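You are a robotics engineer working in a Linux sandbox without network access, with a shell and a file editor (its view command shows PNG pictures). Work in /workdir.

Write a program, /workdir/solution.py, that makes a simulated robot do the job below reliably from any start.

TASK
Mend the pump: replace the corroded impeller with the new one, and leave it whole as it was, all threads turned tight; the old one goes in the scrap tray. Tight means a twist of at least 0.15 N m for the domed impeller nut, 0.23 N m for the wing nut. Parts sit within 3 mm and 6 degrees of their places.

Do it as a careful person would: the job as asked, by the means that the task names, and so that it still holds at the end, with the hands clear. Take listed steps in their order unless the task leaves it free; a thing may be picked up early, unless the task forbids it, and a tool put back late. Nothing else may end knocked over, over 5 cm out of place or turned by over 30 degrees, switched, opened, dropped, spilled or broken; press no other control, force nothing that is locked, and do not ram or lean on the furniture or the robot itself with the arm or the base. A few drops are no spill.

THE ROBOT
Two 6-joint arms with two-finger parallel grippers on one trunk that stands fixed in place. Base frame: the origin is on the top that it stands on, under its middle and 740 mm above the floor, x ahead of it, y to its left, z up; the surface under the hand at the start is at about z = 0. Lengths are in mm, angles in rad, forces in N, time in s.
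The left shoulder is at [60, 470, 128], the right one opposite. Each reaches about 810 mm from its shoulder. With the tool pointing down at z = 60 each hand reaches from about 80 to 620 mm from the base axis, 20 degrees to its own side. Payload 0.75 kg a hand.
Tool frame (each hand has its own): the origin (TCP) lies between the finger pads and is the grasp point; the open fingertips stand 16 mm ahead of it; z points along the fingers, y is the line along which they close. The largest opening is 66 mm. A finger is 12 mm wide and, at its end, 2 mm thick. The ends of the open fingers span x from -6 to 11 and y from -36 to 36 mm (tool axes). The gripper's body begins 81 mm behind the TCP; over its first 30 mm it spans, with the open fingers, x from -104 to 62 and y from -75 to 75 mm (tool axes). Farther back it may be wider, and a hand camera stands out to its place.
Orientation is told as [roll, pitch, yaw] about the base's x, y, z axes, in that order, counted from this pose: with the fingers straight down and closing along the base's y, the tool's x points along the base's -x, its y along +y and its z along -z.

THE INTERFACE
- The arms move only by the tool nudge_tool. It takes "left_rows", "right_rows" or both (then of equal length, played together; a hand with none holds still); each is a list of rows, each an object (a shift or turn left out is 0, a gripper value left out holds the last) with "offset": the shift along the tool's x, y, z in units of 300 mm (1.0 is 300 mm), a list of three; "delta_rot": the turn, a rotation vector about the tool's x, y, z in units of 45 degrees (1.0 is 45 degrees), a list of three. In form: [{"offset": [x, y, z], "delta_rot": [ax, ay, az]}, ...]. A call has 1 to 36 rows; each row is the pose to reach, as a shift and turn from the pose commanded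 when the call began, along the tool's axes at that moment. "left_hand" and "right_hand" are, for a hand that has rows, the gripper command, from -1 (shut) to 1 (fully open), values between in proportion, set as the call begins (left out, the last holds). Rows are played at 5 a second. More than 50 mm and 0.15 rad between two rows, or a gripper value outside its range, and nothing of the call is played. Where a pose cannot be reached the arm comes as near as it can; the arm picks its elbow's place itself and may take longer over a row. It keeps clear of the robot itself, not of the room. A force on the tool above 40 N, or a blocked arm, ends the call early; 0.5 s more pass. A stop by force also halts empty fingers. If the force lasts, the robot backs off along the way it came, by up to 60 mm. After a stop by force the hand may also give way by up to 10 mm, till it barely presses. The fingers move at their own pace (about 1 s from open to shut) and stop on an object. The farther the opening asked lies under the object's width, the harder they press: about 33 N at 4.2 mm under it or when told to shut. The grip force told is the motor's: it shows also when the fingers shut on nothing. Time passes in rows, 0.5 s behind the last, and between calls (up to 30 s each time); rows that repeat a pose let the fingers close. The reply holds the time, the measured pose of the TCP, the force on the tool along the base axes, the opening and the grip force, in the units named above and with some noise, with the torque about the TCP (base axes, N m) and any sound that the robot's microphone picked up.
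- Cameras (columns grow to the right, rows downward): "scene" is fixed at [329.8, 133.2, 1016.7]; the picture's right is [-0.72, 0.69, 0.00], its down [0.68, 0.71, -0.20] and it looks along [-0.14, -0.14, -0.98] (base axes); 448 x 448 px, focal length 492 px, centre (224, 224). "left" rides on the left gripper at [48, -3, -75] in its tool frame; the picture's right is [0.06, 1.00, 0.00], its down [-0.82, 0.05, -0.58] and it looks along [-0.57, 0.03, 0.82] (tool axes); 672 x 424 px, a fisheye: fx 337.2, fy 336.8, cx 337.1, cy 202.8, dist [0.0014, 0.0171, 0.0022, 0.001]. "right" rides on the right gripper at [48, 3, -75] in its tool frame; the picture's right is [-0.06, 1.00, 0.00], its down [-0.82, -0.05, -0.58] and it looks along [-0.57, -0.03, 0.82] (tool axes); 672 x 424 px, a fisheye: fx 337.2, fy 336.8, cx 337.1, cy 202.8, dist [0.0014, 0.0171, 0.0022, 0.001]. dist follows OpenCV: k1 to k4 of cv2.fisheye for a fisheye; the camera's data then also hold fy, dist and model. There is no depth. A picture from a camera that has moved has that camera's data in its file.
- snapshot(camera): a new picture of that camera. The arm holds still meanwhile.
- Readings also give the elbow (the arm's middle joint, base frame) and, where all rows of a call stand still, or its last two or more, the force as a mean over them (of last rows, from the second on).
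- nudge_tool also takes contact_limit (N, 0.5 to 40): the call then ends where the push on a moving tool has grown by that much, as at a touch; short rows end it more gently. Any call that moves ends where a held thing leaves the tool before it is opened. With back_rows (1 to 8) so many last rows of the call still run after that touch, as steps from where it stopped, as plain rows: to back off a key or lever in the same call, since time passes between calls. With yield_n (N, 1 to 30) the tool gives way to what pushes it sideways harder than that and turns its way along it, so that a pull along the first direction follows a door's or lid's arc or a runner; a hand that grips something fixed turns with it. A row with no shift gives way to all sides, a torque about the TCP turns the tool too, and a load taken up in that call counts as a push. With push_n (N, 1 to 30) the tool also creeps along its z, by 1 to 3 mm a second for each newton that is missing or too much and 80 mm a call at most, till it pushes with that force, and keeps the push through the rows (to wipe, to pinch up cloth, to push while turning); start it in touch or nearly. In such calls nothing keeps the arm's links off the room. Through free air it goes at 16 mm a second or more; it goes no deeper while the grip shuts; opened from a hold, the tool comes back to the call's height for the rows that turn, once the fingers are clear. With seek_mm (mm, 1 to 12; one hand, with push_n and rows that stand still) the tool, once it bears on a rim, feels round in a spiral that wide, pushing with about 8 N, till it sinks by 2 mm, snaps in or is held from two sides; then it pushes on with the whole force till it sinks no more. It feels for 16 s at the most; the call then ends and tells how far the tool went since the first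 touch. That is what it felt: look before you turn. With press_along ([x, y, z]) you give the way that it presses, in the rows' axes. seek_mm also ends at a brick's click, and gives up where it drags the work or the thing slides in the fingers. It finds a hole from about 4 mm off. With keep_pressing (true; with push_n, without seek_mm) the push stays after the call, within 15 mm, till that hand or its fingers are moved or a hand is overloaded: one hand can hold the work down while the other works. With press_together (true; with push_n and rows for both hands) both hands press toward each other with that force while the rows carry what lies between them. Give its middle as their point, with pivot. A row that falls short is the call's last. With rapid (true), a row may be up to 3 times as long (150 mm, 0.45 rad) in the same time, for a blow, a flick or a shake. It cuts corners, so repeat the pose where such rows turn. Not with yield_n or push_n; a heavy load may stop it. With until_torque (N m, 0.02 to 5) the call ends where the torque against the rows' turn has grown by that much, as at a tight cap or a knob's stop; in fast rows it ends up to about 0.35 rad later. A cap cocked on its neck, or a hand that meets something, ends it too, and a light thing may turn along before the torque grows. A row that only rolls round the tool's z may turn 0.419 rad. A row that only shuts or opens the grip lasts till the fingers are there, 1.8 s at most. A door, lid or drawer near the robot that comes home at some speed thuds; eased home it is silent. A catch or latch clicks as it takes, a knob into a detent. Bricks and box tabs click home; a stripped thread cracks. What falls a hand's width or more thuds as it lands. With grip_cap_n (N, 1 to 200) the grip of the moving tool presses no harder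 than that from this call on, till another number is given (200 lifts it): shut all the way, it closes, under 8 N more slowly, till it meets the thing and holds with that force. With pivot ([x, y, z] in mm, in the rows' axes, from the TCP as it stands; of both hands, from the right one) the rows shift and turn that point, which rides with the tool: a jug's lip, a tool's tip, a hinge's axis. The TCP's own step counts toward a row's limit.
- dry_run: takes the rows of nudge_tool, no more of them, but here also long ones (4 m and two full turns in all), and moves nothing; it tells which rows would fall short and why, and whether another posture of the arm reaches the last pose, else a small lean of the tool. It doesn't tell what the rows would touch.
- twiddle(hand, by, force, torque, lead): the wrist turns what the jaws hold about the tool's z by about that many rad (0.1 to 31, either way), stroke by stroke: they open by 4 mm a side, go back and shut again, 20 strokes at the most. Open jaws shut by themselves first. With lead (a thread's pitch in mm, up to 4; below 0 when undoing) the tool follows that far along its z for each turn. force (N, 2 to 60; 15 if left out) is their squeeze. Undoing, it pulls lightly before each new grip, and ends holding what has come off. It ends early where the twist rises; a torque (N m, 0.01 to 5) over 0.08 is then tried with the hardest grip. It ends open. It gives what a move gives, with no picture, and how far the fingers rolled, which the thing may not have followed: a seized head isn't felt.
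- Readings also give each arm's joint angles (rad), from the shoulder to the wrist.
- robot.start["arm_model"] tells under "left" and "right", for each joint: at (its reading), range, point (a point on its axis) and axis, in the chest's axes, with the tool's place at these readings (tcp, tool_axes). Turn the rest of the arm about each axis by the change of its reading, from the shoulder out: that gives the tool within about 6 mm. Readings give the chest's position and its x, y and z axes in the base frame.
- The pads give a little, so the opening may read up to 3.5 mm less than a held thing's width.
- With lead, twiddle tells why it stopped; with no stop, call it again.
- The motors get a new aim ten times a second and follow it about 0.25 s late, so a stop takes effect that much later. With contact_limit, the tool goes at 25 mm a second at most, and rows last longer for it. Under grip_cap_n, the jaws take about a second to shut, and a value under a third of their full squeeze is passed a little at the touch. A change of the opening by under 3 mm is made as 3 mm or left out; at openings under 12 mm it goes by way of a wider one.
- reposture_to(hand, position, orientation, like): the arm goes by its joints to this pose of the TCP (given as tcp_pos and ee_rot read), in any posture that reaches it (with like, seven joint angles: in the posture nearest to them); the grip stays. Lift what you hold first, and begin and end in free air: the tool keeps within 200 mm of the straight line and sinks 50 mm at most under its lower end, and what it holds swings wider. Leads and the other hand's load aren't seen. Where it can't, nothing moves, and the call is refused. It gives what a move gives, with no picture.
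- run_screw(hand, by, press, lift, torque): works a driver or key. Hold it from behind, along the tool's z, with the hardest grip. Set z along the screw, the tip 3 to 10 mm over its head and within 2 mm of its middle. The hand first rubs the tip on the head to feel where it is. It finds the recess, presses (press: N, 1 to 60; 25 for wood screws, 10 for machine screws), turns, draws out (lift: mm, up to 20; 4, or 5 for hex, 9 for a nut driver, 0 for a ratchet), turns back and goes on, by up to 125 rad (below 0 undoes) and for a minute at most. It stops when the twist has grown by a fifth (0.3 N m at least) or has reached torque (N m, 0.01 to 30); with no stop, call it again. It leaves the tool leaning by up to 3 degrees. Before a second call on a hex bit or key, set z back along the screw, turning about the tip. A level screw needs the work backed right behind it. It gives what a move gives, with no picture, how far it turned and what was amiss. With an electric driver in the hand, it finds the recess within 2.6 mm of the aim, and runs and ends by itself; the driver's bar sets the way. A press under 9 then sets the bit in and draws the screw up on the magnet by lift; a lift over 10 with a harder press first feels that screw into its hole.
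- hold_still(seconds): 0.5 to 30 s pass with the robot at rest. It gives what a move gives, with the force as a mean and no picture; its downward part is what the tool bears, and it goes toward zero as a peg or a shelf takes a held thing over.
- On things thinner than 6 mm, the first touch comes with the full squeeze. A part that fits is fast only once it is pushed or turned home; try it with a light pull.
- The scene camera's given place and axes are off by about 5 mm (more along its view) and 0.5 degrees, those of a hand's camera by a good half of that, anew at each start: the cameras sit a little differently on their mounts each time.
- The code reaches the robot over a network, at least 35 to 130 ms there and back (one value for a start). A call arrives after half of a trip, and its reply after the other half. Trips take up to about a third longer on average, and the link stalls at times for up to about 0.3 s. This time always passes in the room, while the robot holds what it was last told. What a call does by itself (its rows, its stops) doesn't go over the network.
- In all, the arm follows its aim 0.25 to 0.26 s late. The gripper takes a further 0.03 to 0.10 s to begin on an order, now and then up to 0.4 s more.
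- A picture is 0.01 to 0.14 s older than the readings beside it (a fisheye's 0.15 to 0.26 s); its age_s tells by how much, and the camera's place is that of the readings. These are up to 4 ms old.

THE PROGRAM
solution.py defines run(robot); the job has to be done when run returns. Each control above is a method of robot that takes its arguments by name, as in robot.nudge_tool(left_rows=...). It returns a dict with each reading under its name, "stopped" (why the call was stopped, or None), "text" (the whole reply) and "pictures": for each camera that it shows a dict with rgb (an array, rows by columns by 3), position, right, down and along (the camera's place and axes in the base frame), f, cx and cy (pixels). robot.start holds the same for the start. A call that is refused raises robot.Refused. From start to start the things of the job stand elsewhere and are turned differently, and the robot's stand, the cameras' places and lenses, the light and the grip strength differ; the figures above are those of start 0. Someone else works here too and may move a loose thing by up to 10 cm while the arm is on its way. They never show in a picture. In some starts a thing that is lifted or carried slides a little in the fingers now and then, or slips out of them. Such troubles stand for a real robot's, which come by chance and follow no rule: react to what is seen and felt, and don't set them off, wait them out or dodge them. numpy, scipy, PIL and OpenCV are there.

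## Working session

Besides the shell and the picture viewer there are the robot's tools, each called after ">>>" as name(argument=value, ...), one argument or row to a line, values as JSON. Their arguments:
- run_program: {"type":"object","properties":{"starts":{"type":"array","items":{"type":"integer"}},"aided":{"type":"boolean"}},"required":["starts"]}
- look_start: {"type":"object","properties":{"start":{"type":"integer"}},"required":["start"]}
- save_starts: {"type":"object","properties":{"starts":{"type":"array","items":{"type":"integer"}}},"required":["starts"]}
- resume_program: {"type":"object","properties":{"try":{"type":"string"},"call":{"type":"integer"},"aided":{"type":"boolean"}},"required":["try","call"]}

Start 0 reads:
t: 0.0
left_tcp_pos: [284.0, 53.1, 296.0]
left_ee_rot: [0.02, 0.012, -0.007]
left_wrist_force: [1.0, -0.2, 0.3]
left_torque: [0.0, -0.01, 0.0]
left_width: 66.0
left_gripper_force: 0.1
left_joint angles: [1.077, 0.618, 0.0, 0.398, 0.002, 2.147, 1.07]
left_elbow: [165.0, 274.0, 337.9]
right_tcp_pos: [257.7, -130.5, 297.1]
right_ee_rot: [-0.018, 0.013, 0.005]
right_wrist_force: [0.8, -0.4, -0.1]
right_torque: [0.01, 0.01, 0.03]
right_width: 66.0
right_gripper_force: 0.2
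right_joint angles: [1.044, 0.168, 0.0, 1.124, 0.002, 1.871, 1.037]
right_elbow: [115.0, -376.1, 414.1]
chest position: [-0.1, 0.0, 127.9]
chest axes: [[1.0, -0.0002, 0.0], [0.0002, 1.0, 0.0], [0.0, 0.0, 1.0]]
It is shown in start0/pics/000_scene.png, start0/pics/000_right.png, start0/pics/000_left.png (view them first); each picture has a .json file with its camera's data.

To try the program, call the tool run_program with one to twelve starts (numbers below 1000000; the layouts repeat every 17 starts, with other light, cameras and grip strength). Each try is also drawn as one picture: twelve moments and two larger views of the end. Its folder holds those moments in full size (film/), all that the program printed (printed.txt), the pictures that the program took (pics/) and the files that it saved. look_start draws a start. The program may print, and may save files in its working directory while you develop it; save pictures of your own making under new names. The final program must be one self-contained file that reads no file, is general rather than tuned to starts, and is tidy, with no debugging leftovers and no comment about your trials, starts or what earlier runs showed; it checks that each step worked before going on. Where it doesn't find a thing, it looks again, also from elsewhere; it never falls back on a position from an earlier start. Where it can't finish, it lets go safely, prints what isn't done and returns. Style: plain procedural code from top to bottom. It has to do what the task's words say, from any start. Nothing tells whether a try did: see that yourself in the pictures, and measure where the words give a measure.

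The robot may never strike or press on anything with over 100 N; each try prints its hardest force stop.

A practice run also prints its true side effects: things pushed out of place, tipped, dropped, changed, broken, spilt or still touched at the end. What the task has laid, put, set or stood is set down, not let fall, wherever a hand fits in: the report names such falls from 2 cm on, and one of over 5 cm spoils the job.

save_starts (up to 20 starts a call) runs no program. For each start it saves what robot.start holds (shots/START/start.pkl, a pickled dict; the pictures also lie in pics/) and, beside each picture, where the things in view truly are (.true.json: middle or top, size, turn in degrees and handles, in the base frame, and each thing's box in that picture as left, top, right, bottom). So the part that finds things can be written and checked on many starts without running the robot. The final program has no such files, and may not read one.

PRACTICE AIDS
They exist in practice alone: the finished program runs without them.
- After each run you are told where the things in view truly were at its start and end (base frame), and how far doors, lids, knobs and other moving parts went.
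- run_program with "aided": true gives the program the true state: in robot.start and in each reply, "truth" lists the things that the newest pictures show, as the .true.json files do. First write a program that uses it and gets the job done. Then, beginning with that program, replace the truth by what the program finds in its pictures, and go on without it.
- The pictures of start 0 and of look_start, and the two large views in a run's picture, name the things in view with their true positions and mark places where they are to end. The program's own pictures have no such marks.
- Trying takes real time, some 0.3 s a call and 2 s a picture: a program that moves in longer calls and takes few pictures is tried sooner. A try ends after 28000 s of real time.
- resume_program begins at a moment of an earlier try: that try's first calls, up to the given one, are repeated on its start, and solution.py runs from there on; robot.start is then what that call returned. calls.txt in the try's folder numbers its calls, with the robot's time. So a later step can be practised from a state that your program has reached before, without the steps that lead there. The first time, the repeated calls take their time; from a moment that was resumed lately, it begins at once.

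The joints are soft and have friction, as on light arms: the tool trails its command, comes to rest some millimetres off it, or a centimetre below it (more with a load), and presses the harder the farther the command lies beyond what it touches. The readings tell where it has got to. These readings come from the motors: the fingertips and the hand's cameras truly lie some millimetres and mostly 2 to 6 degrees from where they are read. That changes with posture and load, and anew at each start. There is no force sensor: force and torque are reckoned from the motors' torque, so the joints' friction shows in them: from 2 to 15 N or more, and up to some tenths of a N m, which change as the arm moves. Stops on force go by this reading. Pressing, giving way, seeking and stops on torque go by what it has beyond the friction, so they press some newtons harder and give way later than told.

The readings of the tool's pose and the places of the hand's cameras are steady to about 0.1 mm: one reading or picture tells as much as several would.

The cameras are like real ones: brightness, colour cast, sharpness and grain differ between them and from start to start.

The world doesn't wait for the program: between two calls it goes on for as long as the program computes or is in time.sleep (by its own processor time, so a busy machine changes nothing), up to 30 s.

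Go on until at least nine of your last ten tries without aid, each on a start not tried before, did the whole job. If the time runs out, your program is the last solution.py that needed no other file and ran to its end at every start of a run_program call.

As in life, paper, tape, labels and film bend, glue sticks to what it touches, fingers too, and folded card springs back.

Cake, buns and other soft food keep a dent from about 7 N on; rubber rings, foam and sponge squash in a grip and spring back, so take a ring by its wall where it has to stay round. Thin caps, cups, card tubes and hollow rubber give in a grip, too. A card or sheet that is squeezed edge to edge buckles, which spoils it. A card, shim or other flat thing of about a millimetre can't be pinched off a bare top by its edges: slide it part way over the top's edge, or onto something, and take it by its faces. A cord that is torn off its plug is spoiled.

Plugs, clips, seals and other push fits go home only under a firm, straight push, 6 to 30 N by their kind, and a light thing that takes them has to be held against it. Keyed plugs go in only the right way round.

```bash
cd /workdir; ls -laR . | head -50; cat start0/pics/*.json; nproc; free -g; python3 -c "import cv2, scipy, numpy; print(cv2.__version__, scipy.__version__, numpy.__version__)"
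```

```text
.:
total 16
drwxr-xr-x  4 agent agent 4096 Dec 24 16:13 .
drwxr-xr-x 22 root  root  4096 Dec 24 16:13 ..
drwxr-xr-x  2 agent agent 4096 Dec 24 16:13 pics
drwxr-xr-x  3 agent agent 4096 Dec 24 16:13 start0

./pics:
total 8
drwxr-xr-x 2 agent agent 4096 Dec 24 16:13 .
drwxr-xr-x 4 agent agent 4096 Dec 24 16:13 ..

./start0:
total 12
drwxr-xr-x 3 agent agent 4096 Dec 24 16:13 .
drwxr-xr-x 4 agent agent 4096 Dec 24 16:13 ..
drwxr-xr-x 2 agent agent 4096 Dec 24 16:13 pics

./start0/pics:
total 1008
drwxr-xr-x 2 agent agent   4096 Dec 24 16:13 .
drwxr-xr-x 3 agent agent   4096 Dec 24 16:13 ..
-rw-r--r-- 1 agent agent    268 Jan  1  1970 000_left.json
-rw-r--r-- 1 agent agent 327977 Jan  1  1970 000_left.png
-rw-r--r-- 1 agent agent    272 Jan  1  1970 000_right.json
-rw-r--r-- 1 agent agent 369287 Jan  1  1970 000_right.png
-rw-r--r-- 1 agent agent    196 Jan  1  1970 000_scene.json
-rw-r--r-- 1 agent agent 303344 Jan  1  1970 000_scene.png
{"position": [236.9, 49.2, 371.0], "right": [-0.0519, 0.9985, 0.0193], "down": [0.8233, 0.0318, 0.5667], "along": [0.5652, 0.0454, -0.8237], "f": 337.2, "cx": 337.1, "cy": 202.8, "fy": 336.8, "dist": [0.0014, 0.0171, 0.0022, 0.001], "model": "fisheye", "age_s": 0.192}{"position": [210.6, -127.1, 372.8], "right": [0.0534, 0.9984, -0.0174], "down": [0.8231, -0.0341, 0.5668], "along": [0.5653, -0.0446, -0.8236], "f": 337.2, "cx": 337.1, "cy": 202.8, "fy": 336.8, "dist": [0.0014, 0.0171, 0.0022, 0.001], "model": "fisheye", "age_s": 0.203}{"position": [329.8, 133.2, 1016.7], "right": [-0.7208, 0.6931, 0.0], "down": [0.6792, 0.7063, -0.1995], "along": [-0.1383, -0.1438, -0.9799], "f": 491.7, "cx": 224.0, "cy": 224.0, "age_s": 0.024}2
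               total        used        free      shared  buff/cache   available
Mem:               3           0           3           0           0           3
Swap:              0           0           0
4.12.0 1.16.1 2.3.5
```

View /workdir/start0/pics/000_scene.png

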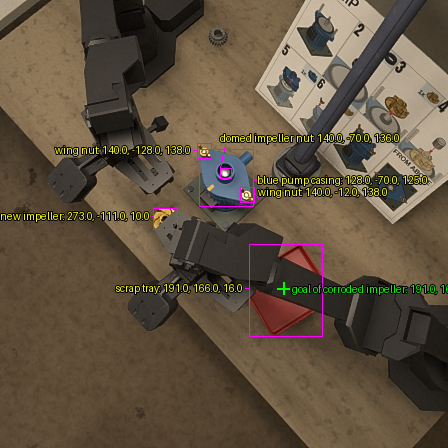

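View /workdir/start0/pics/000_right.png

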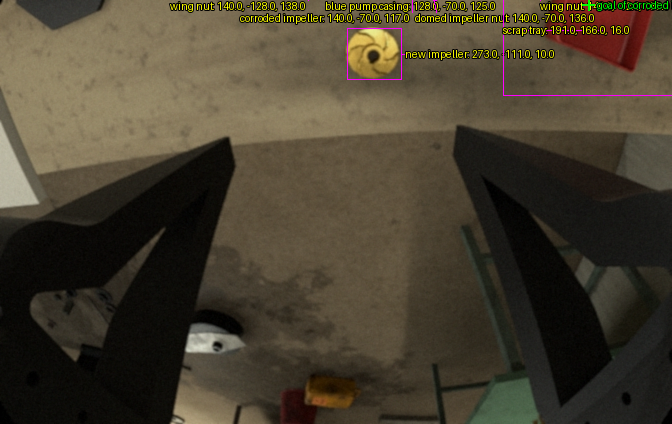

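View /workdir/start0/pics/000_left.png

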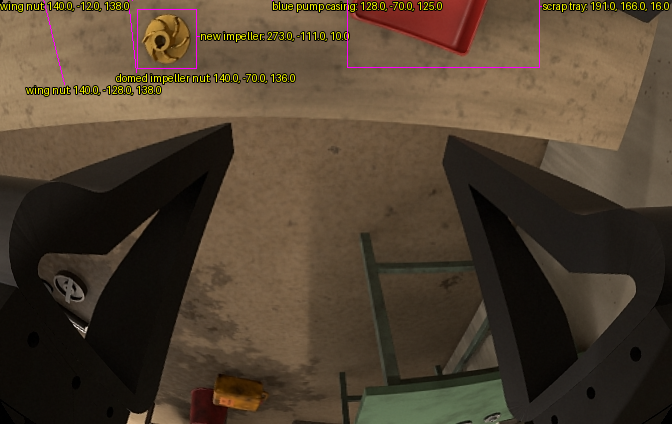

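>>> save_starts(
  starts=[0,1,2,3,4,5,6,7,8,9,10,11,12,13,14,15,16],
)

```text
shots/0: start.pkl, pics/000_scene.true.json, pics/000_right.true.json, pics/000_left.true.json
shots/1: start.pkl, pics/000_scene.true.json, pics/000_right.true.json, pics/000_left.true.json
shots/2: start.pkl, pics/000_scene.true.json, pics/000_right.true.json, pics/000_left.true.json
shots/3: start.pkl, pics/000_scene.true.json, pics/000_right.true.json, pics/000_left.true.json
shots/4: start.pkl, pics/000_scene.true.json, pics/000_right.true.json, pics/000_left.true.json
shots/5: start.pkl, pics/000_scene.true.json, pics/000_right.true.json, pics/000_left.true.json
shots/6: start.pkl, pics/000_scene.true.json, pics/000_right.true.json, pics/000_left.true.json
shots/7: start.pkl, pics/000_scene.true.json, pics/000_right.true.json, pics/000_left.true.json
shots/8: start.pkl, pics/000_scene.true.json, pics/000_right.true.json, pics/000_left.true.json
shots/9: start.pkl, pics/000_scene.true.json, pics/000_right.true.json, pics/000_left.true.json
shots/10: start.pkl, pics/000_scene.true.json, pics/000_right.true.json, pics/000_left.true.json
shots/11: start.pkl, pics/000_scene.true.json, pics/000_right.true.json, pics/000_left.true.json
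shots/12: start.pkl, pics/000_scene.true.json, pics/000_right.true.json, pics/000_left.true.json
shots/13: start.pkl, pics/000_scene.true.json, pics/000_right.true.json, pics/000_left.true.json
shots/14: start.pkl, pics/000_scene.true.json, pics/000_right.true.json, pics/000_left.true.json
shots/15: start.pkl, pics/000_scene.true.json, pics/000_right.true.json, pics/000_left.true.json
shots/16: start.pkl, pics/000_scene.true.json, pics/000_right.true.json, pics/000_left.true.json
```

```bash
cd /workdir; ls -R shots | head -30; cat shots/0/pics/*scene*.true.json
```

```text
shots:
0
1
10
11
12
13
14
15
16
2
3
4
5
6
7
8
9

shots/0:
pics
start.pkl

shots/0/pics:
000_left.json
000_left.png
000_left.true.json
000_right.json
000_right.png
000_right.true.json
{"time_s": 0.0, "things": [{"name": "new impeller", "centre": [273.0, -111.0, 10.0], "size": [56.0, 56.0, 20.0], "yaw": -17.0, "tilt": 0, "foot_top_z": [0.0, 20.0], "box": [153, 208, 177, 229]}, {"name": "blue pump casing", "centre": [128.0, -70.0, 125.0], "size": [138.0, 109.0, 57.0], "yaw": 90.0, "tilt": 0, "foot_top_z": [96.0, 153.0], "box": [199, 149, 253, 206]}, {"name": "domed impeller nut", "centre": [140.0, -70.0, 136.0], "size": [20.0, 20.0, 19.0], "yaw": 90.0, "tilt": 0, "foot_top_z": [127.0, 146.0], "box": [220, 168, 231, 178]}, {"name": "wing nut", "centre": [140.0, -128.0, 138.0], "size": [34.0, 17.0, 22.0], "yaw": 90.0, "tilt": 0, "foot_top_z": [127.0, 149.0], "box": [197, 143, 211, 158]}, {"name": "wing nut", "centre": [140.0, -12.0, 138.0], "size": [34.0, 17.0, 22.0], "yaw": 90.0, "tilt": 0, "foot_top_z": [127.0, 149.0], "box": [240, 187, 254, 202]}, {"name": "corroded impeller", "centre": [140.0, -70.0, 117.0], "size": [56.0, 56.0, 20.0], "yaw": 90.0, "tilt": 0, "foot_top_z": [107.0, 127.0]}, {"name": "scrap",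 "top": [191.0, 166.0, 4.0], "size": [144.0, 124.0], "yaw": 168.0}, {"name": "scrap tray", "centre": [191.0, 166.0, 16.0], "size": [150.0, 130.0, 32.0], "yaw": 168.0, "tilt": 0, "foot_top_z": [0.0, 32.0], "box": [249, 244, 322, 336]}]}
```

```bash
cd /workdir; cat > /tmp/a.py <<'E'
import json,pickle,numpy as np
from PIL import Image
for s in range(17):
    t=json.load(open(f'shots/{s}/pics/000_scene.true.json'))
    st=pickle.load(open(f'shots/{s}/start.pkl','rb'))
    print('---',s, st['pictures']['scene']['position'], st['pictures']['scene']['f'], st['left_tcp_pos'], st['right_tcp_pos'], st['chest position'])
    for th in t['things']:
        print('   ',th['name'],th.get('centre',th.get('top')),th['size'],th['yaw'],th.get('foot_top_z'))
st=pickle.load(open(f'shots/0/start.pkl','rb'))
for k,v in st.items():
    if k!='pictures': print(k,':',v)
print({k:(v if k!='rgb' else v.shape) for k,v in st['pictures']['left'].items()})
ims=[np.array(Image.open(f'shots/{s}/pics/000_scene.png').convert('RGB')) for s in range(17)]
ims.append(np.zeros_like(ims[0]))
Image.fromarray(np.vstack([np.hstack(ims[i*3:i*3+3]) for i in range(3)])).save('pics/m0.png')
Image.fromarray(np.vstack([np.hstack(ims[i*3:i*3+3]) for i in range(3,6)])).save('pics/m1.png')
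E
python3 /tmp/a.py
```

```text
--- 0 [ 329.8  133.2 1016.7] 491.7 [284.0, 53.1, 296.0] [257.7, -130.5, 297.1] [-0.1, 0.0, 127.9]
    new impeller [273.0, -111.0, 10.0] [56.0, 56.0, 20.0] -17.0 [0.0, 20.0]
    blue pump casing [128.0, -70.0, 125.0] [138.0, 109.0, 57.0] 90.0 [96.0, 153.0]
    domed impeller nut [140.0, -70.0, 136.0] [20.0, 20.0, 19.0] 90.0 [127.0, 146.0]
    wing nut [140.0, -128.0, 138.0] [34.0, 17.0, 22.0] 90.0 [127.0, 149.0]
    wing nut [140.0, -12.0, 138.0] [34.0, 17.0, 22.0] 90.0 [127.0, 149.0]
    corroded impeller [140.0, -70.0, 117.0] [56.0, 56.0, 20.0] 90.0 [107.0, 127.0]
    scrap [191.0, 166.0, 4.0] [144.0, 124.0] 168.0 None
    scrap tray [191.0, 166.0, 16.0] [150.0, 130.0, 32.0] 168.0 [0.0, 32.0]
--- 1 [-143.2  660.2 1164.7] 615.4 [274.5, 91.3, 296.7] [256.0, -134.4, 297.2] [-0.1, 0.1, 128.0]
    new impeller [209.0, -68.0, 10.0] [56.0, 56.0, 20.0] 82.0 [0.0, 20.0]
    blue pump casing [172.0, 70.0, 125.0] [138.0, 109.0, 57.0] -90.0 [96.0, 153.0]
    domed impeller nut [160.0, 70.0, 136.0] [20.0, 20.0, 19.0] -90.0 [127.0, 146.0]
    wing nut [160.0, 128.0, 138.0] [34.0, 17.0, 22.0] -90.0 [127.0, 149.0]
    wing nut [160.0, 12.0, 138.0] [34.0, 17.0, 22.0] -90.0 [127.0, 149.0]
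    corroded impeller [160.0, 70.0, 117.0] [56.0, 56.0, 20.0] -90.0 [107.0, 127.0]
    scrap [262.0, -269.0, 4.0] [144.0, 124.0] -115.0 None
    pump leaflet [464.0, 76.0, 133.0] [420.0, 193.0, 265.0] -100.0 [0.0, 265.0]
    scrap tray [262.0, -269.0, 16.0] [150.0, 130.0, 32.0] -115.0 [0.0, 32.0]
    twenty tooth gear [400.0, 350.0, 10.0] [44.0, 44.0, 20.0] -82.0 [0.0, 20.0]
--- 2 [391.  171.8 981.9] 508.3 [280.5, 216.4, 297.4] [280.8, -64.0, 296.0] [0.1, 0.1, 128.1]
    new impeller [239.0, 283.0, 10.0] [56.0, 56.0, 20.0] 107.0 [0.0, 20.0]
    blue pump casing [128.0, -20.0, 125.0] [138.0, 109.0, 57.0] 90.0 [96.0, 153.0]
    domed impeller nut [140.0, -20.0, 136.0] [20.0, 20.0, 19.0] 90.0 [127.0, 146.0]
    wing nut [140.0, -78.0, 138.0] [34.0, 17.0, 22.0] 90.0 [127.0, 149.0]
    wing nut [140.0, 38.0, 138.0] [34.0, 17.0, 22.0] 90.0 [127.0, 149.0]
    corroded impeller [140.0, -20.0, 117.0] [56.0, 56.0, 20.0] 90.0 [107.0, 127.0]
    scrap [67.0, 224.0, 4.0] [144.0, 124.0] 106.0 None
    scrap tray [67.0, 224.0, 16.0] [150.0, 130.0, 32.0] 106.0 [0.0, 32.0]
--- 3 [-166.1  494.1  676.3] 608.3 [263.8, 119.6, 296.9] [270.3, -101.5, 296.4] [0.1, 0.1, 127.9]
    new impeller [39.0, -188.0, 10.0] [56.0, 56.0, 20.0] 55.0 [0.0, 20.0]
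    blue pump casing [171.0, 70.0, 125.0] [138.0, 109.0, 57.0] -90.0 [96.0, 153.0]
    domed impeller nut [160.0, 70.0, 136.0] [20.0, 20.0, 19.0] -90.0 [127.0, 146.0]
    wing nut [160.0, 128.0, 138.0] [34.0, 17.0, 22.0] -90.0 [127.0, 149.0]
    wing nut [160.0, 12.0, 138.0] [34.0, 17.0, 22.0] -90.0 [127.0, 149.0]
    corroded impeller [160.0, 70.0, 117.0] [56.0, 56.0, 20.0] -90.0 [107.0, 127.0]
    scrap [220.0, -208.0, 4.0] [144.0, 124.0] -98.0 None
    pump leaflet [447.0, -51.0, 133.0] [420.0, 193.0, 265.0] -79.0 [0.0, 265.0]
    scrap tray [220.0, -208.0, 16.0] [150.0, 130.0, 32.0] -98.0 [0.0, 32.0]
    twenty tooth gear [400.0, 350.0, 10.0] [44.0, 44.0, 20.0] -82.0 [0.0, 20.0]
--- 4 [-529.4 -868.7  796.2] 615.4 [270.4, 102.1, 296.6] [256.8, -131.3, 297.3] [-0.2, 0.1, 128.1]
    new impeller [221.0, -57.0, 10.0] [56.0, 56.0, 20.0] -38.0 [0.0, 20.0]
    blue pump casing [171.0, 70.0, 125.0] [138.0, 109.0, 57.0] -90.0 [96.0, 153.0]
    domed impeller nut [160.0, 70.0, 136.0] [20.0, 20.0, 19.0] -90.0 [127.0, 146.0]
    wing nut [160.0, 128.0, 138.0] [34.0, 17.0, 22.0] -90.0 [127.0, 149.0]
    wing nut [160.0, 12.0, 138.0] [34.0, 17.0, 22.0] -90.0 [127.0, 149.0]
    corroded impeller [160.0, 70.0, 117.0] [56.0, 56.0, 20.0] -90.0 [107.0, 127.0]
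    scrap [205.0, -252.0, 4.0] [144.0, 124.0] -71.0 None
    pump leaflet [449.0, -28.0, 133.0] [420.0, 193.0, 265.0] -95.0 [0.0, 265.0]
    scrap tray [205.0, -252.0, 16.0] [150.0, 130.0, 32.0] -71.0 [0.0, 32.0]
    twenty tooth gear [400.0, 350.0, 10.0] [44.0, 44.0, 20.0] -82.0 [0.0, 20.0]
--- 5 [-247.9  516.2  640.5] 560.5 [256.8, 133.6, 297.0] [271.9, -95.6, 296.1] [0.0, 0.0, 128.1]
    new impeller [19.0, -229.0, 10.0] [56.0, 56.0, 20.0] -128.0 [0.0, 20.0]
    blue pump casing [172.0, 70.0, 125.0] [138.0, 109.0, 57.0] -90.0 [96.0, 153.0]
    domed impeller nut [160.0, 70.0, 136.0] [20.0, 20.0, 19.0] -90.0 [127.0, 146.0]
    wing nut [160.0, 128.0, 138.0] [34.0, 17.0, 22.0] -90.0 [127.0, 149.0]
    wing nut [160.0, 12.0, 138.0] [34.0, 17.0, 22.0] -90.0 [127.0, 149.0]
    corroded impeller [160.0, 70.0, 117.0] [56.0, 56.0, 20.0] -90.0 [107.0, 127.0]
    scrap [261.0, -236.0, 4.0] [144.0, 124.0] -94.0 None
    pump leaflet [458.0, 11.0, 133.0] [420.0, 193.0, 265.0] -89.0 [0.0, 265.0]
    scrap tray [261.0, -236.0, 16.0] [150.0, 130.0, 32.0] -94.0 [0.0, 32.0]
    twenty tooth gear [400.0, 350.0, 10.0] [44.0, 44.0, 20.0] -82.0 [0.0, 20.0]
--- 6 [ -80.   -21.8 1028.2] 615.4 [311.6, 168.5, 296.9] [282.9, -54.5, 296.1] [0.1, -0.0, 128.0]
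    new impeller [174.0, -48.0, 10.0] [56.0, 56.0, 20.0] 167.0 [0.0, 20.0]
    blue pump casing [172.0, 70.0, 125.0] [138.0, 109.0, 57.0] -90.0 [96.0, 153.0]
    domed impeller nut [160.0, 70.0, 136.0] [20.0, 20.0, 19.0] -90.0 [127.0, 146.0]
    wing nut [160.0, 128.0, 138.0] [34.0, 17.0, 22.0] -90.0 [127.0, 149.0]
    wing nut [160.0, 12.0, 138.0] [34.0, 17.0, 22.0] -90.0 [127.0, 149.0]
    scrap [111.0, -201.0, 4.0] [144.0, 124.0] -68.0 None
    pump leaflet [416.0, 44.0, 133.0] [420.0, 193.0, 265.0] -89.0 [0.0, 265.0]
    twenty tooth gear [400.0, 350.0, 10.0] [44.0, 44.0, 20.0] -82.0 [0.0, 20.0]
    scrap tray [111.0, -201.0, 16.0] [150.0, 130.0, 32.0] -68.0 [0.0, 32.0]
--- 7 [-100.4 -233.4 1046.9] 537.3 [274.6, 92.4, 296.8] [269.1, -102.2, 296.3] [-0.0, -0.1, 128.0]
    new impeller [123.0, -147.0, 10.0] [56.0, 56.0, 20.0] 71.0 [0.0, 20.0]
    blue pump casing [172.0, 70.0, 125.0] [138.0, 109.0, 57.0] -90.0 [96.0, 153.0]
    domed impeller nut [160.0, 70.0, 136.0] [20.0, 20.0, 19.0] -90.0 [127.0, 146.0]
    wing nut [160.0, 128.0, 138.0] [34.0, 17.0, 22.0] -90.0 [127.0, 149.0]
    wing nut [160.0, 12.0, 138.0] [34.0, 17.0, 22.0] -90.0 [127.0, 149.0]
    corroded impeller [160.0, 70.0, 117.0] [56.0, 56.0, 20.0] -90.0 [107.0, 127.0]
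    scrap [308.0, -256.0, 4.0] [144.0, 124.0] -70.0 None
    pump leaflet [394.0, 83.0, 133.0] [420.0, 193.0, 265.0] -84.0 [0.0, 265.0]
    scrap tray [308.0, -256.0, 16.0] [150.0, 130.0, 32.0] -70.0 [0.0, 32.0]
    twenty tooth gear [400.0, 350.0, 10.0] [44.0, 44.0, 20.0] -82.0 [0.0, 20.0]
--- 8 [-345.4 -274.7  933.6] 507.4 [270.4, 101.8, 296.1] [267.5, -110.1, 296.7] [0.2, -0.0, 128.0]
    new impeller [190.0, -77.0, 10.0] [56.0, 56.0, 20.0] 130.0 [0.0, 20.0]
    blue pump casing [172.0, 70.0, 125.0] [138.0, 109.0, 57.0] -90.0 [96.0, 153.0]
    domed impeller nut [160.0, 70.0, 136.0] [20.0, 20.0, 19.0] -90.0 [127.0, 146.0]
    wing nut [160.0, 128.0, 138.0] [34.0, 17.0, 22.0] -90.0 [127.0, 149.0]
    wing nut [160.0, 12.0, 138.0] [34.0, 17.0, 22.0] -90.0 [127.0, 149.0]
    corroded impeller [160.0, 70.0, 117.0] [56.0, 56.0, 20.0] -90.0 [107.0, 127.0]
    scrap [104.0, -259.0, 4.0] [144.0, 124.0] 108.0 None
    pump leaflet [405.0, 79.0, 133.0] [420.0, 193.0, 265.0] -109.0 [0.0, 265.0]
    scrap tray [104.0, -259.0, 16.0] [150.0, 130.0, 32.0] 108.0 [0.0, 32.0]
    twenty tooth gear [400.0, 350.0, 10.0] [44.0, 44.0, 20.0] -82.0 [0.0, 20.0]
--- 9 [ 349.6 -118.2 1008.2] 511.0 [277.5, 82.9, 296.1] [308.8, -172.0, 296.7] [-0.3, -0.0, 128.0]
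    new impeller [295.0, -5.0, 10.0] [56.0, 56.0, 20.0] 155.0 [0.0, 20.0]
    blue pump casing [128.0, -70.0, 125.0] [138.0, 109.0, 57.0] 90.0 [96.0, 153.0]
    domed impeller nut [140.0, -70.0, 136.0] [20.0, 20.0, 19.0] 90.0 [127.0, 146.0]
    wing nut [140.0, -128.0, 138.0] [34.0, 17.0, 22.0] 90.0 [127.0, 149.0]
    wing nut [140.0, -12.0, 138.0] [34.0, 17.0, 22.0] 90.0 [127.0, 149.0]
    scrap [112.0, 166.0, 4.0] [144.0, 124.0] 59.0 None
    scrap tray [112.0, 166.0, 16.0] [150.0, 130.0, 32.0] 59.0 [0.0, 32.0]
--- 10 [-106.2  -84.6 1112.8] 521.0 [276.8, 84.9, 296.3] [396.3, -470.4, 289.2] [-0.2, 0.0, 127.8]
    new impeller [119.0, 232.0, 10.0] [56.0, 56.0, 20.0] 122.0 [0.0, 20.0]
    blue pump casing [172.0, 70.0, 125.0] [138.0, 109.0, 57.0] -90.0 [96.0, 153.0]
    domed impeller nut [160.0, 70.0, 136.0] [20.0, 20.0, 19.0] -90.0 [127.0, 146.0]
    wing nut [160.0, 128.0, 138.0] [34.0, 17.0, 22.0] -90.0 [127.0, 149.0]
    wing nut [160.0, 12.0, 138.0] [34.0, 17.0, 22.0] -90.0 [127.0, 149.0]
    corroded impeller [160.0, 70.0, 117.0] [56.0, 56.0, 20.0] -90.0 [107.0, 127.0]
    scrap [84.0, -279.0, 4.0] [144.0, 124.0] -77.0 None
    pump leaflet [460.0, 41.0, 133.0] [420.0, 193.0, 265.0] -86.0 [0.0, 265.0]
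    twenty tooth gear [400.0, 350.0, 10.0] [44.0, 44.0, 20.0] -82.0 [0.0, 20.0]
--- 11 [ 334.5   81.  1018.9] 608.4 [292.6, 199.6, 297.5] [268.5, -103.7, 296.5] [0.1, -0.2, 128.1]
    new impeller [279.0, 10.0, 10.0] [56.0, 56.0, 20.0] -32.0 [0.0, 20.0]
    blue pump casing [128.0, -20.0, 125.0] [138.0, 109.0, 57.0] 90.0 [96.0, 153.0]
    domed impeller nut [140.0, -20.0, 136.0] [20.0, 20.0, 19.0] 90.0 [127.0, 146.0]
    wing nut [140.0, -78.0, 138.0] [34.0, 17.0, 22.0] 90.0 [127.0, 149.0]
    wing nut [140.0, 38.0, 138.0] [34.0, 17.0, 22.0] 90.0 [127.0, 149.0]
    corroded impeller [140.0, -20.0, 117.0] [56.0, 56.0, 20.0] 90.0 [107.0, 127.0]
    scrap [170.0, 187.0, 4.0] [144.0, 124.0] 66.0 None
    scrap tray [170.0, 187.0, 16.0] [150.0, 130.0, 32.0] 66.0 [0.0, 32.0]
--- 12 [379.  220.  955.7] 490.5 [311.3, 168.9, 296.9] [278.5, -73.5, 295.7] [0.1, -0.2, 128.1]
    new impeller [282.0, 258.0, 10.0] [56.0, 56.0, 20.0] 14.0 [0.0, 20.0]
    blue pump casing [128.0, -20.0, 125.0] [138.0, 109.0, 57.0] 90.0 [96.0, 153.0]
    domed impeller nut [140.0, -20.0, 136.0] [20.0, 20.0, 19.0] 90.0 [127.0, 146.0]
    wing nut [140.0, -78.0, 138.0] [34.0, 17.0, 22.0] 90.0 [127.0, 149.0]
    wing nut [140.0, 38.0, 138.0] [34.0, 17.0, 22.0] 90.0 [127.0, 149.0]
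    corroded impeller [140.0, -20.0, 117.0] [56.0, 56.0, 20.0] 90.0 [107.0, 127.0]
    scrap [115.0, 173.0, 4.0] [144.0, 124.0] 130.0 None
    scrap tray [115.0, 173.0, 16.0] [150.0, 130.0, 32.0] 130.0 [0.0, 32.0]
--- 13 [-117.8  732.2 1105.5] 615.4 [276.9, 83.7, 296.5] [396.3, -468.8, 290.1] [0.0, -0.1, 127.9]
    new impeller [174.0, 224.0, 10.0] [56.0, 56.0, 20.0] 54.0 [0.0, 20.0]
    blue pump casing [172.0, 70.0, 125.0] [138.0, 109.0, 57.0] -90.0 [96.0, 153.0]
    domed impeller nut [160.0, 70.0, 136.0] [20.0, 20.0, 19.0] -90.0 [127.0, 146.0]
    wing nut [160.0, 128.0, 138.0] [34.0, 17.0, 22.0] -90.0 [127.0, 149.0]
    wing nut [160.0, 12.0, 138.0] [34.0, 17.0, 22.0] -90.0 [127.0, 149.0]
    corroded impeller [160.0, 70.0, 117.0] [56.0, 56.0, 20.0] -90.0 [107.0, 127.0]
    scrap [167.0, -306.0, 4.0] [144.0, 124.0] -62.0 None
    pump leaflet [430.0, 74.0, 133.0] [420.0, 193.0, 265.0] -106.0 [0.0, 265.0]
    scrap tray [167.0, -306.0, 16.0] [150.0, 130.0, 32.0] -62.0 [0.0, 32.0]
    twenty tooth gear [400.0, 350.0, 10.0] [44.0, 44.0, 20.0] -82.0 [0.0, 20.0]
--- 14 [-220.3 -185.5 1453.9] 615.4 [300.2, 471.0, 323.9] [300.2, -469.8, 324.3] [0.2, -0.0, 127.9]
    new impeller [77.0, -154.0, 10.0] [56.0, 56.0, 20.0] -30.0 [0.0, 20.0]
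    blue pump casing [172.0, -30.0, 125.0] [138.0, 109.0, 57.0] -90.0 [96.0, 153.0]
    domed impeller nut [160.0, -30.0, 136.0] [20.0, 20.0, 19.0] -90.0 [127.0, 146.0]
    wing nut [160.0, 28.0, 138.0] [34.0, 17.0, 22.0] -90.0 [127.0, 149.0]
    wing nut [160.0, -88.0, 138.0] [34.0, 17.0, 22.0] -90.0 [127.0, 149.0]
    scrap [138.0, -304.0, 4.0] [144.0, 124.0] -110.0 None
    scrap tray [138.0, -304.0, 16.0] [150.0, 130.0, 32.0] -110.0 [0.0, 32.0]
    twenty tooth gear [400.0, 250.0, 10.0] [44.0, 44.0, 20.0] -82.0 [0.0, 20.0]
--- 15 [-250.9  545.7  676.4] 419.4 [285.8, 210.1, 297.6] [279.6, -68.3, 295.7] [0.0, -0.0, 128.0]
    new impeller [197.0, -77.0, 10.0] [56.0, 56.0, 20.0] 7.0 [0.0, 20.0]
    blue pump casing [172.0, 70.0, 125.0] [138.0, 109.0, 57.0] -90.0 [96.0, 153.0]
    domed impeller nut [160.0, 70.0, 136.0] [20.0, 20.0, 19.0] -90.0 [127.0, 146.0]
    wing nut [160.0, 128.0, 138.0] [34.0, 17.0, 22.0] -90.0 [127.0, 149.0]
    wing nut [160.0, 12.0, 138.0] [34.0, 17.0, 22.0] -90.0 [127.0, 149.0]
    scrap [50.0, -182.0, 4.0] [144.0, 124.0] -29.0 None
    pump leaflet [410.0, -13.0, 133.0] [420.0, 193.0, 265.0] -80.0 [0.0, 265.0]
    twenty tooth gear [400.0, 350.0, 10.0] [44.0, 44.0, 20.0] -82.0 [0.0, 20.0]
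    scrap tray [50.0, -182.0, 16.0] [150.0, 130.0, 32.0] -29.0 [0.0, 32.0]
--- 16 [ 318.6 -149.3 1009.5] 500.7 [270.0, 103.3, 296.1] [260.7, -123.3, 297.0] [0.0, 0.0, 128.0]
    new impeller [162.0, 134.0, 10.0] [56.0, 56.0, 20.0] 163.0 [0.0, 20.0]
    blue pump casing [78.0, -70.0, 125.0] [138.0, 109.0, 57.0] 90.0 [96.0, 153.0]
    domed impeller nut [90.0, -70.0, 136.0] [20.0, 20.0, 19.0] 90.0 [127.0, 146.0]
    wing nut [90.0, -128.0, 138.0] [34.0, 17.0, 22.0] 90.0 [127.0, 149.0]
    wing nut [90.0, -12.0, 138.0] [34.0, 17.0, 22.0] 90.0 [127.0, 149.0]
    scrap [11.0, 268.0, 4.0] [144.0, 124.0] 83.0 None
    scrap tray [11.0, 268.0, 16.0] [150.0, 130.0, 32.0] 83.0 [0.0, 32.0]
stopped : None
text : t: 0.0
left_tcp_pos: [284.0, 53.1, 296.0]
left_ee_rot: [0.02, 0.012, -0.007]
left_wrist_force: [1.0, -0.2, 0.3]
left_torque: [0.0, -0.01, 0.0]
left_width: 66.0
left_gripper_force: 0.1
left_joint angles: [1.077, 0.618, 0.0, 0.398, 0.002, 2.147, 1.07]
left_elbow: [165.0, 274.0, 337.9]
right_tcp_pos: [257.7, -130.5, 297.1]
right_ee_rot: [-0.018, 0.013, 0.005]
right_wrist_force: [0.8, -0.4, -0.1]
right_torque: [0.01, 0.01, 0.03]
right_width: 66.0
right_gripper_force: 0.2
right_joint angles: [1.044, 0.168, 0.0, 1.124, 0.002, 1.871, 1.037]
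right_elbow: [115.0, -376.1, 414.1]
chest position: [-0.1, 0.0, 127.9]
chest axes: [[1.0, -0.0002, 0.0], [0.0002, 1.0, 0.0], [0.0, 0.0, 1.0]]
t : 0.0
left_tcp_pos : [284.0, 53.1, 296.0]
left_ee_rot : [0.02, 0.012, -0.007]
left_wrist_force : [1.0, -0.2, 0.3]
left_torque : [0.0, -0.01, 0.0]
left_width : 66.0
left_gripper_force : 0.1
left_joint angles : [1.077, 0.618, 0.0, 0.398, 0.002, 2.147, 1.07]
left_elbow : [165.0, 274.0, 337.9]
right_tcp_pos : [257.7, -130.5, 297.1]
right_ee_rot : [-0.018, 0.013, 0.005]
right_wrist_force : [0.8, -0.4, -0.1]
right_torque : [0.01, 0.01, 0.03]
right_width : 66.0
right_gripper_force : 0.2
right_joint angles : [1.044, 0.168, 0.0, 1.124, 0.002, 1.871, 1.037]
right_elbow : [115.0, -376.1, 414.1]
chest position : [-0.1, 0.0, 127.9]
chest axes : [[1.0, -0.0002, 0.0], [0.0002, 1.0, 0.0], [0.0, 0.0, 1.0]]
arm_model : {'left': {'at': [1.07722, 0.61854, 0.0, 0.39846, 0.00227, 2.14675, 1.07006], 'range': [[-3.05433, 3.05433], [-1.81514, 1.22173], [0.0, 0.0], [0.03491, 3.10669], [-3.05433, 3.05433], [-1.8326, 2.19911], [-3.05433, 3.05433]], 'point': [[60.0, 470.0, -48.0], [60.0, 470.0, 0.0], [60.0, 470.0, 0.0], [165.4, 274.1, 209.9], [246.0, 124.3, 315.1], [286.3, 49.4, 367.7], [285.0, 51.3, 263.0]], 'axis': [[0.0, 0.0, -1.0], [0.8806, 0.4738, 0.0], [0.0, 0.0, 0.0], [0.8806, 0.4738, 0.0], [-0.403, 0.749, -0.5259], [0.8812, 0.4728, -0.002], [0.0122, -0.0186, 0.9998]], 'slides': [False, False, False, False, False, False, False], 'tcp': [284.0, 53.1, 168.0], 'tool_axes': [[-0.9999, 0.0075, 0.0116], [0.0077, 0.9998, 0.0185], [-0.0114, 0.0186, -0.9998]]}, 'right': {'at': [1.04301, 0.16685, 0.0, 1.12399, 0.00209, 1.87152, 1.03638], 'range': [[-3.05433, 3.05433], [-1.81514, 1.22173], [0.0, 0.0], [0.03491, 3.10669], [-3.05433, 3.05433], [-1.8326, 2.19911],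 [-3.05433, 3.05433]], 'point': [[60.0, -470.0, -48.0], [60.0, -470.0, 0.0], [60.0, -470.0, 0.0], [114.7, -376.2, 286.0], [211.5, -210.2, 341.2], [259.9, -127.1, 368.9], [258.6, -128.9, 264.2]], 'axis': [[0.0, 0.0, 1.0], [-0.8639, 0.5036, 0.0], [0.0, 0.0, 0.0], [-0.8639, 0.5036, 0.0], [0.484, 0.8303, 0.2764], [-0.8642, 0.5031, 0.0019], [-0.0121, -0.0169, -0.9998]], 'slides': [False, False, False, False, False, False, False], 'tcp': [257.5, -130.5, 169.2], 'tool_axes': [[-0.9999, -0.0063, 0.0114], [-0.0065, 0.9998, -0.0168], [-0.0113, -0.0169, -0.9998]]}}
{'position': array([236.9,  49.2, 371. ]), 'right': array([-0.0519,  0.9985,  0.0193]), 'down': array([0.8233, 0.0318, 0.5667]), 'along': array([ 0.5652,  0.0454, -0.8237]), 'f': 337.2, 'cx': 337.1, 'cy': 202.8, 'fy': 336.8, 'dist': array([0.0014, 0.0171, 0.0022, 0.001 ]), 'model': 'fisheye', 'age_s': 0.192, 'rgb': (424, 672, 3)}
```

View /workdir/pics/m0.png

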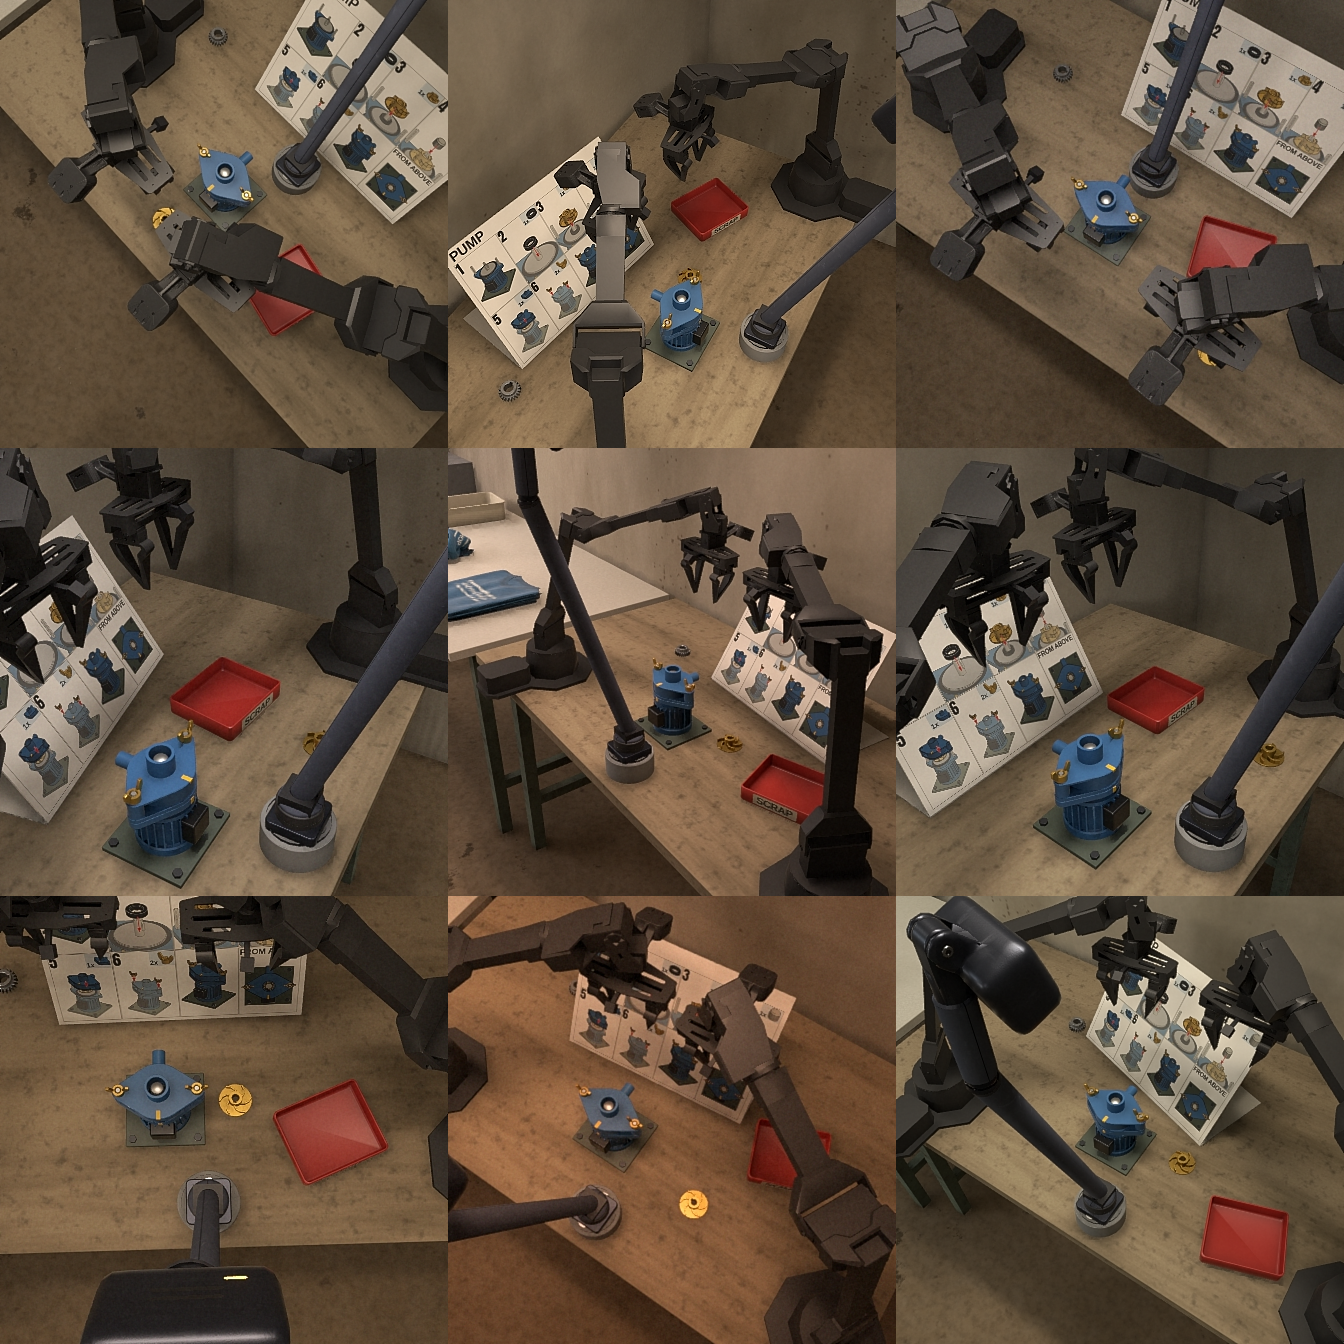

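View /workdir/pics/m1.png

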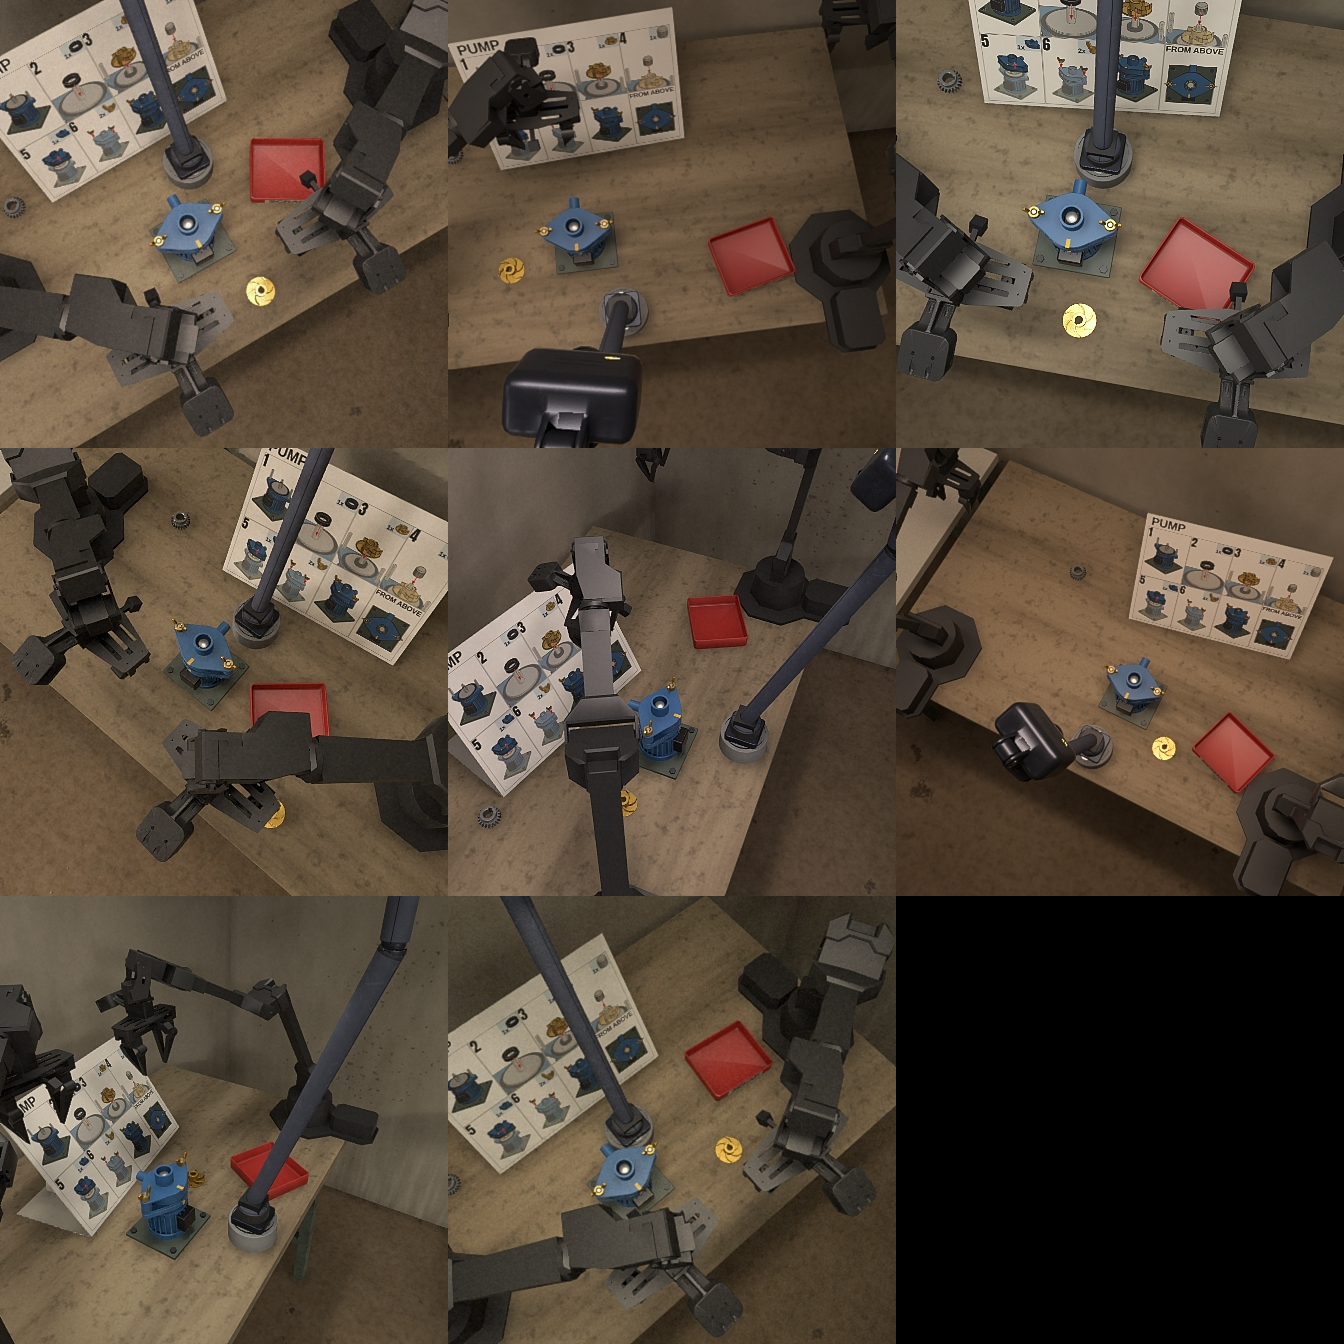

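```bash
mkdir -p /workdir/dev && cd /workdir && cat > dev/base.py <<'E'
import numpy as np, pickle
from scipy.spatial.transform import Rotation as Rot
R0 = np.diag([-1.0, 1.0, -1.0])
def rpy(r, p, y):
    return Rot.from_euler('xyz', [r, p, y]).as_matrix() @ R0
def rv(v): return Rot.from_rotvec(v).as_matrix()
def logr(R): return Rot.from_matrix(R).as_rotvec()
S = {}
def pose(h, r=None):
    r = r or S['r']
    return np.array(r[h + '_tcp_pos'], float), rpy(*r[h + '_ee_rot'])
def show(h, tag=''):
    r = S['r']
    print(tag, 't', r['t'], r[h+'_tcp_pos'], r[h+'_ee_rot'], 'F', r[h+'_wrist_force'], 'T', r[h+'_torque'], 'w', r[h+'_width'], r[h+'_gripper_force'], 'q', r[h+'_joint angles'], r['stopped'])
def rows_for(d, w, step=25.0, astep=0.12, hold=0):
    n = int(max(1, np.ceil(np.linalg.norm(d) / step), np.ceil(np.linalg.norm(w) / astep)))
    rows = [{'offset': list(map(float, d * (i + 1) / n / 300)), 'delta_rot': list(map(float, w * (i + 1) / n / (np.pi / 4)))} for i in range(n)]
    return rows + [rows[-1]] * hold
def goto(robot, h, p, R, grip=None, step=30.0, astep=0.13, hold=0, **kw):
    p0, Rm = pose(h)
    d = Rm.T @ (np.array(p, float) - p0); w = logr(Rm.T @ R)
    rows = rows_for(d, w, step, astep, hold)
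    a = {h + '_rows': rows}
    if grip is not None: a[h + '_hand'] = grip
    S['r'] = robot.nudge_tool(**a, **kw)
    return S['r']
LOG = []
def snap(robot, cam, tag=''):
    r = robot.snapshot(camera=cam)
    LOG.append((tag, cam, r))
    pickle.dump(LOG, open('log.pkl', 'wb'))
    return r
E
cat > dev/e1.py <<'E'
def run(robot):
    S['r'] = robot.start
    print([ (t['name'], t.get('centre')) for t in robot.start.get('truth', [])])
    h = 'left'
    r = goto(robot, 'right', [250, -300, 300], rpy(0, 0, 0))
    print(r['text']); print(r.keys(), r['pictures'].keys())
    goto(robot, h, [230, 60, 300], rpy(0, -0.5, 0)); show(h)
    r = snap(robot, h, 'leaflet'); print(r['text']); print(r.keys())
    goto(robot, h, [180, 70, 260], rpy(0, 0, 0)); show(h)
    snap(robot, h, 'top')
    goto(robot, h, [160, 70, 190], rpy(0, 0, 0)); show(h)
    snap(robot, h, 'top')
    goto(robot, h, [160, 70, 190], rpy(0, 0, -1.57)); show(h)
    snap(robot, h, 'top')
    goto(robot, h, [160, 128, 175], rpy(0, 0, -1.57)); show(h)
    snap(robot, h, 'top')
    goto(robot, h, [160, 128, 175], rpy(0, 0, 0)); show(h)
    snap(robot, h, 'top')
    goto(robot, h, [160, 128, 175], rpy(0, 0, 1.57)); show(h)
    snap(robot, h, 'top')
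    goto(robot, h, [160, 200, 200], rpy(0, 0, -1.57)); show(h)
    goto(robot, h, [160, 200, 110], rpy(0, 0, -1.57)); show(h)
    snap(robot, h, 'side')
E
cat dev/base.py dev/e1.py > solution.py
```

```text
(no output)
```

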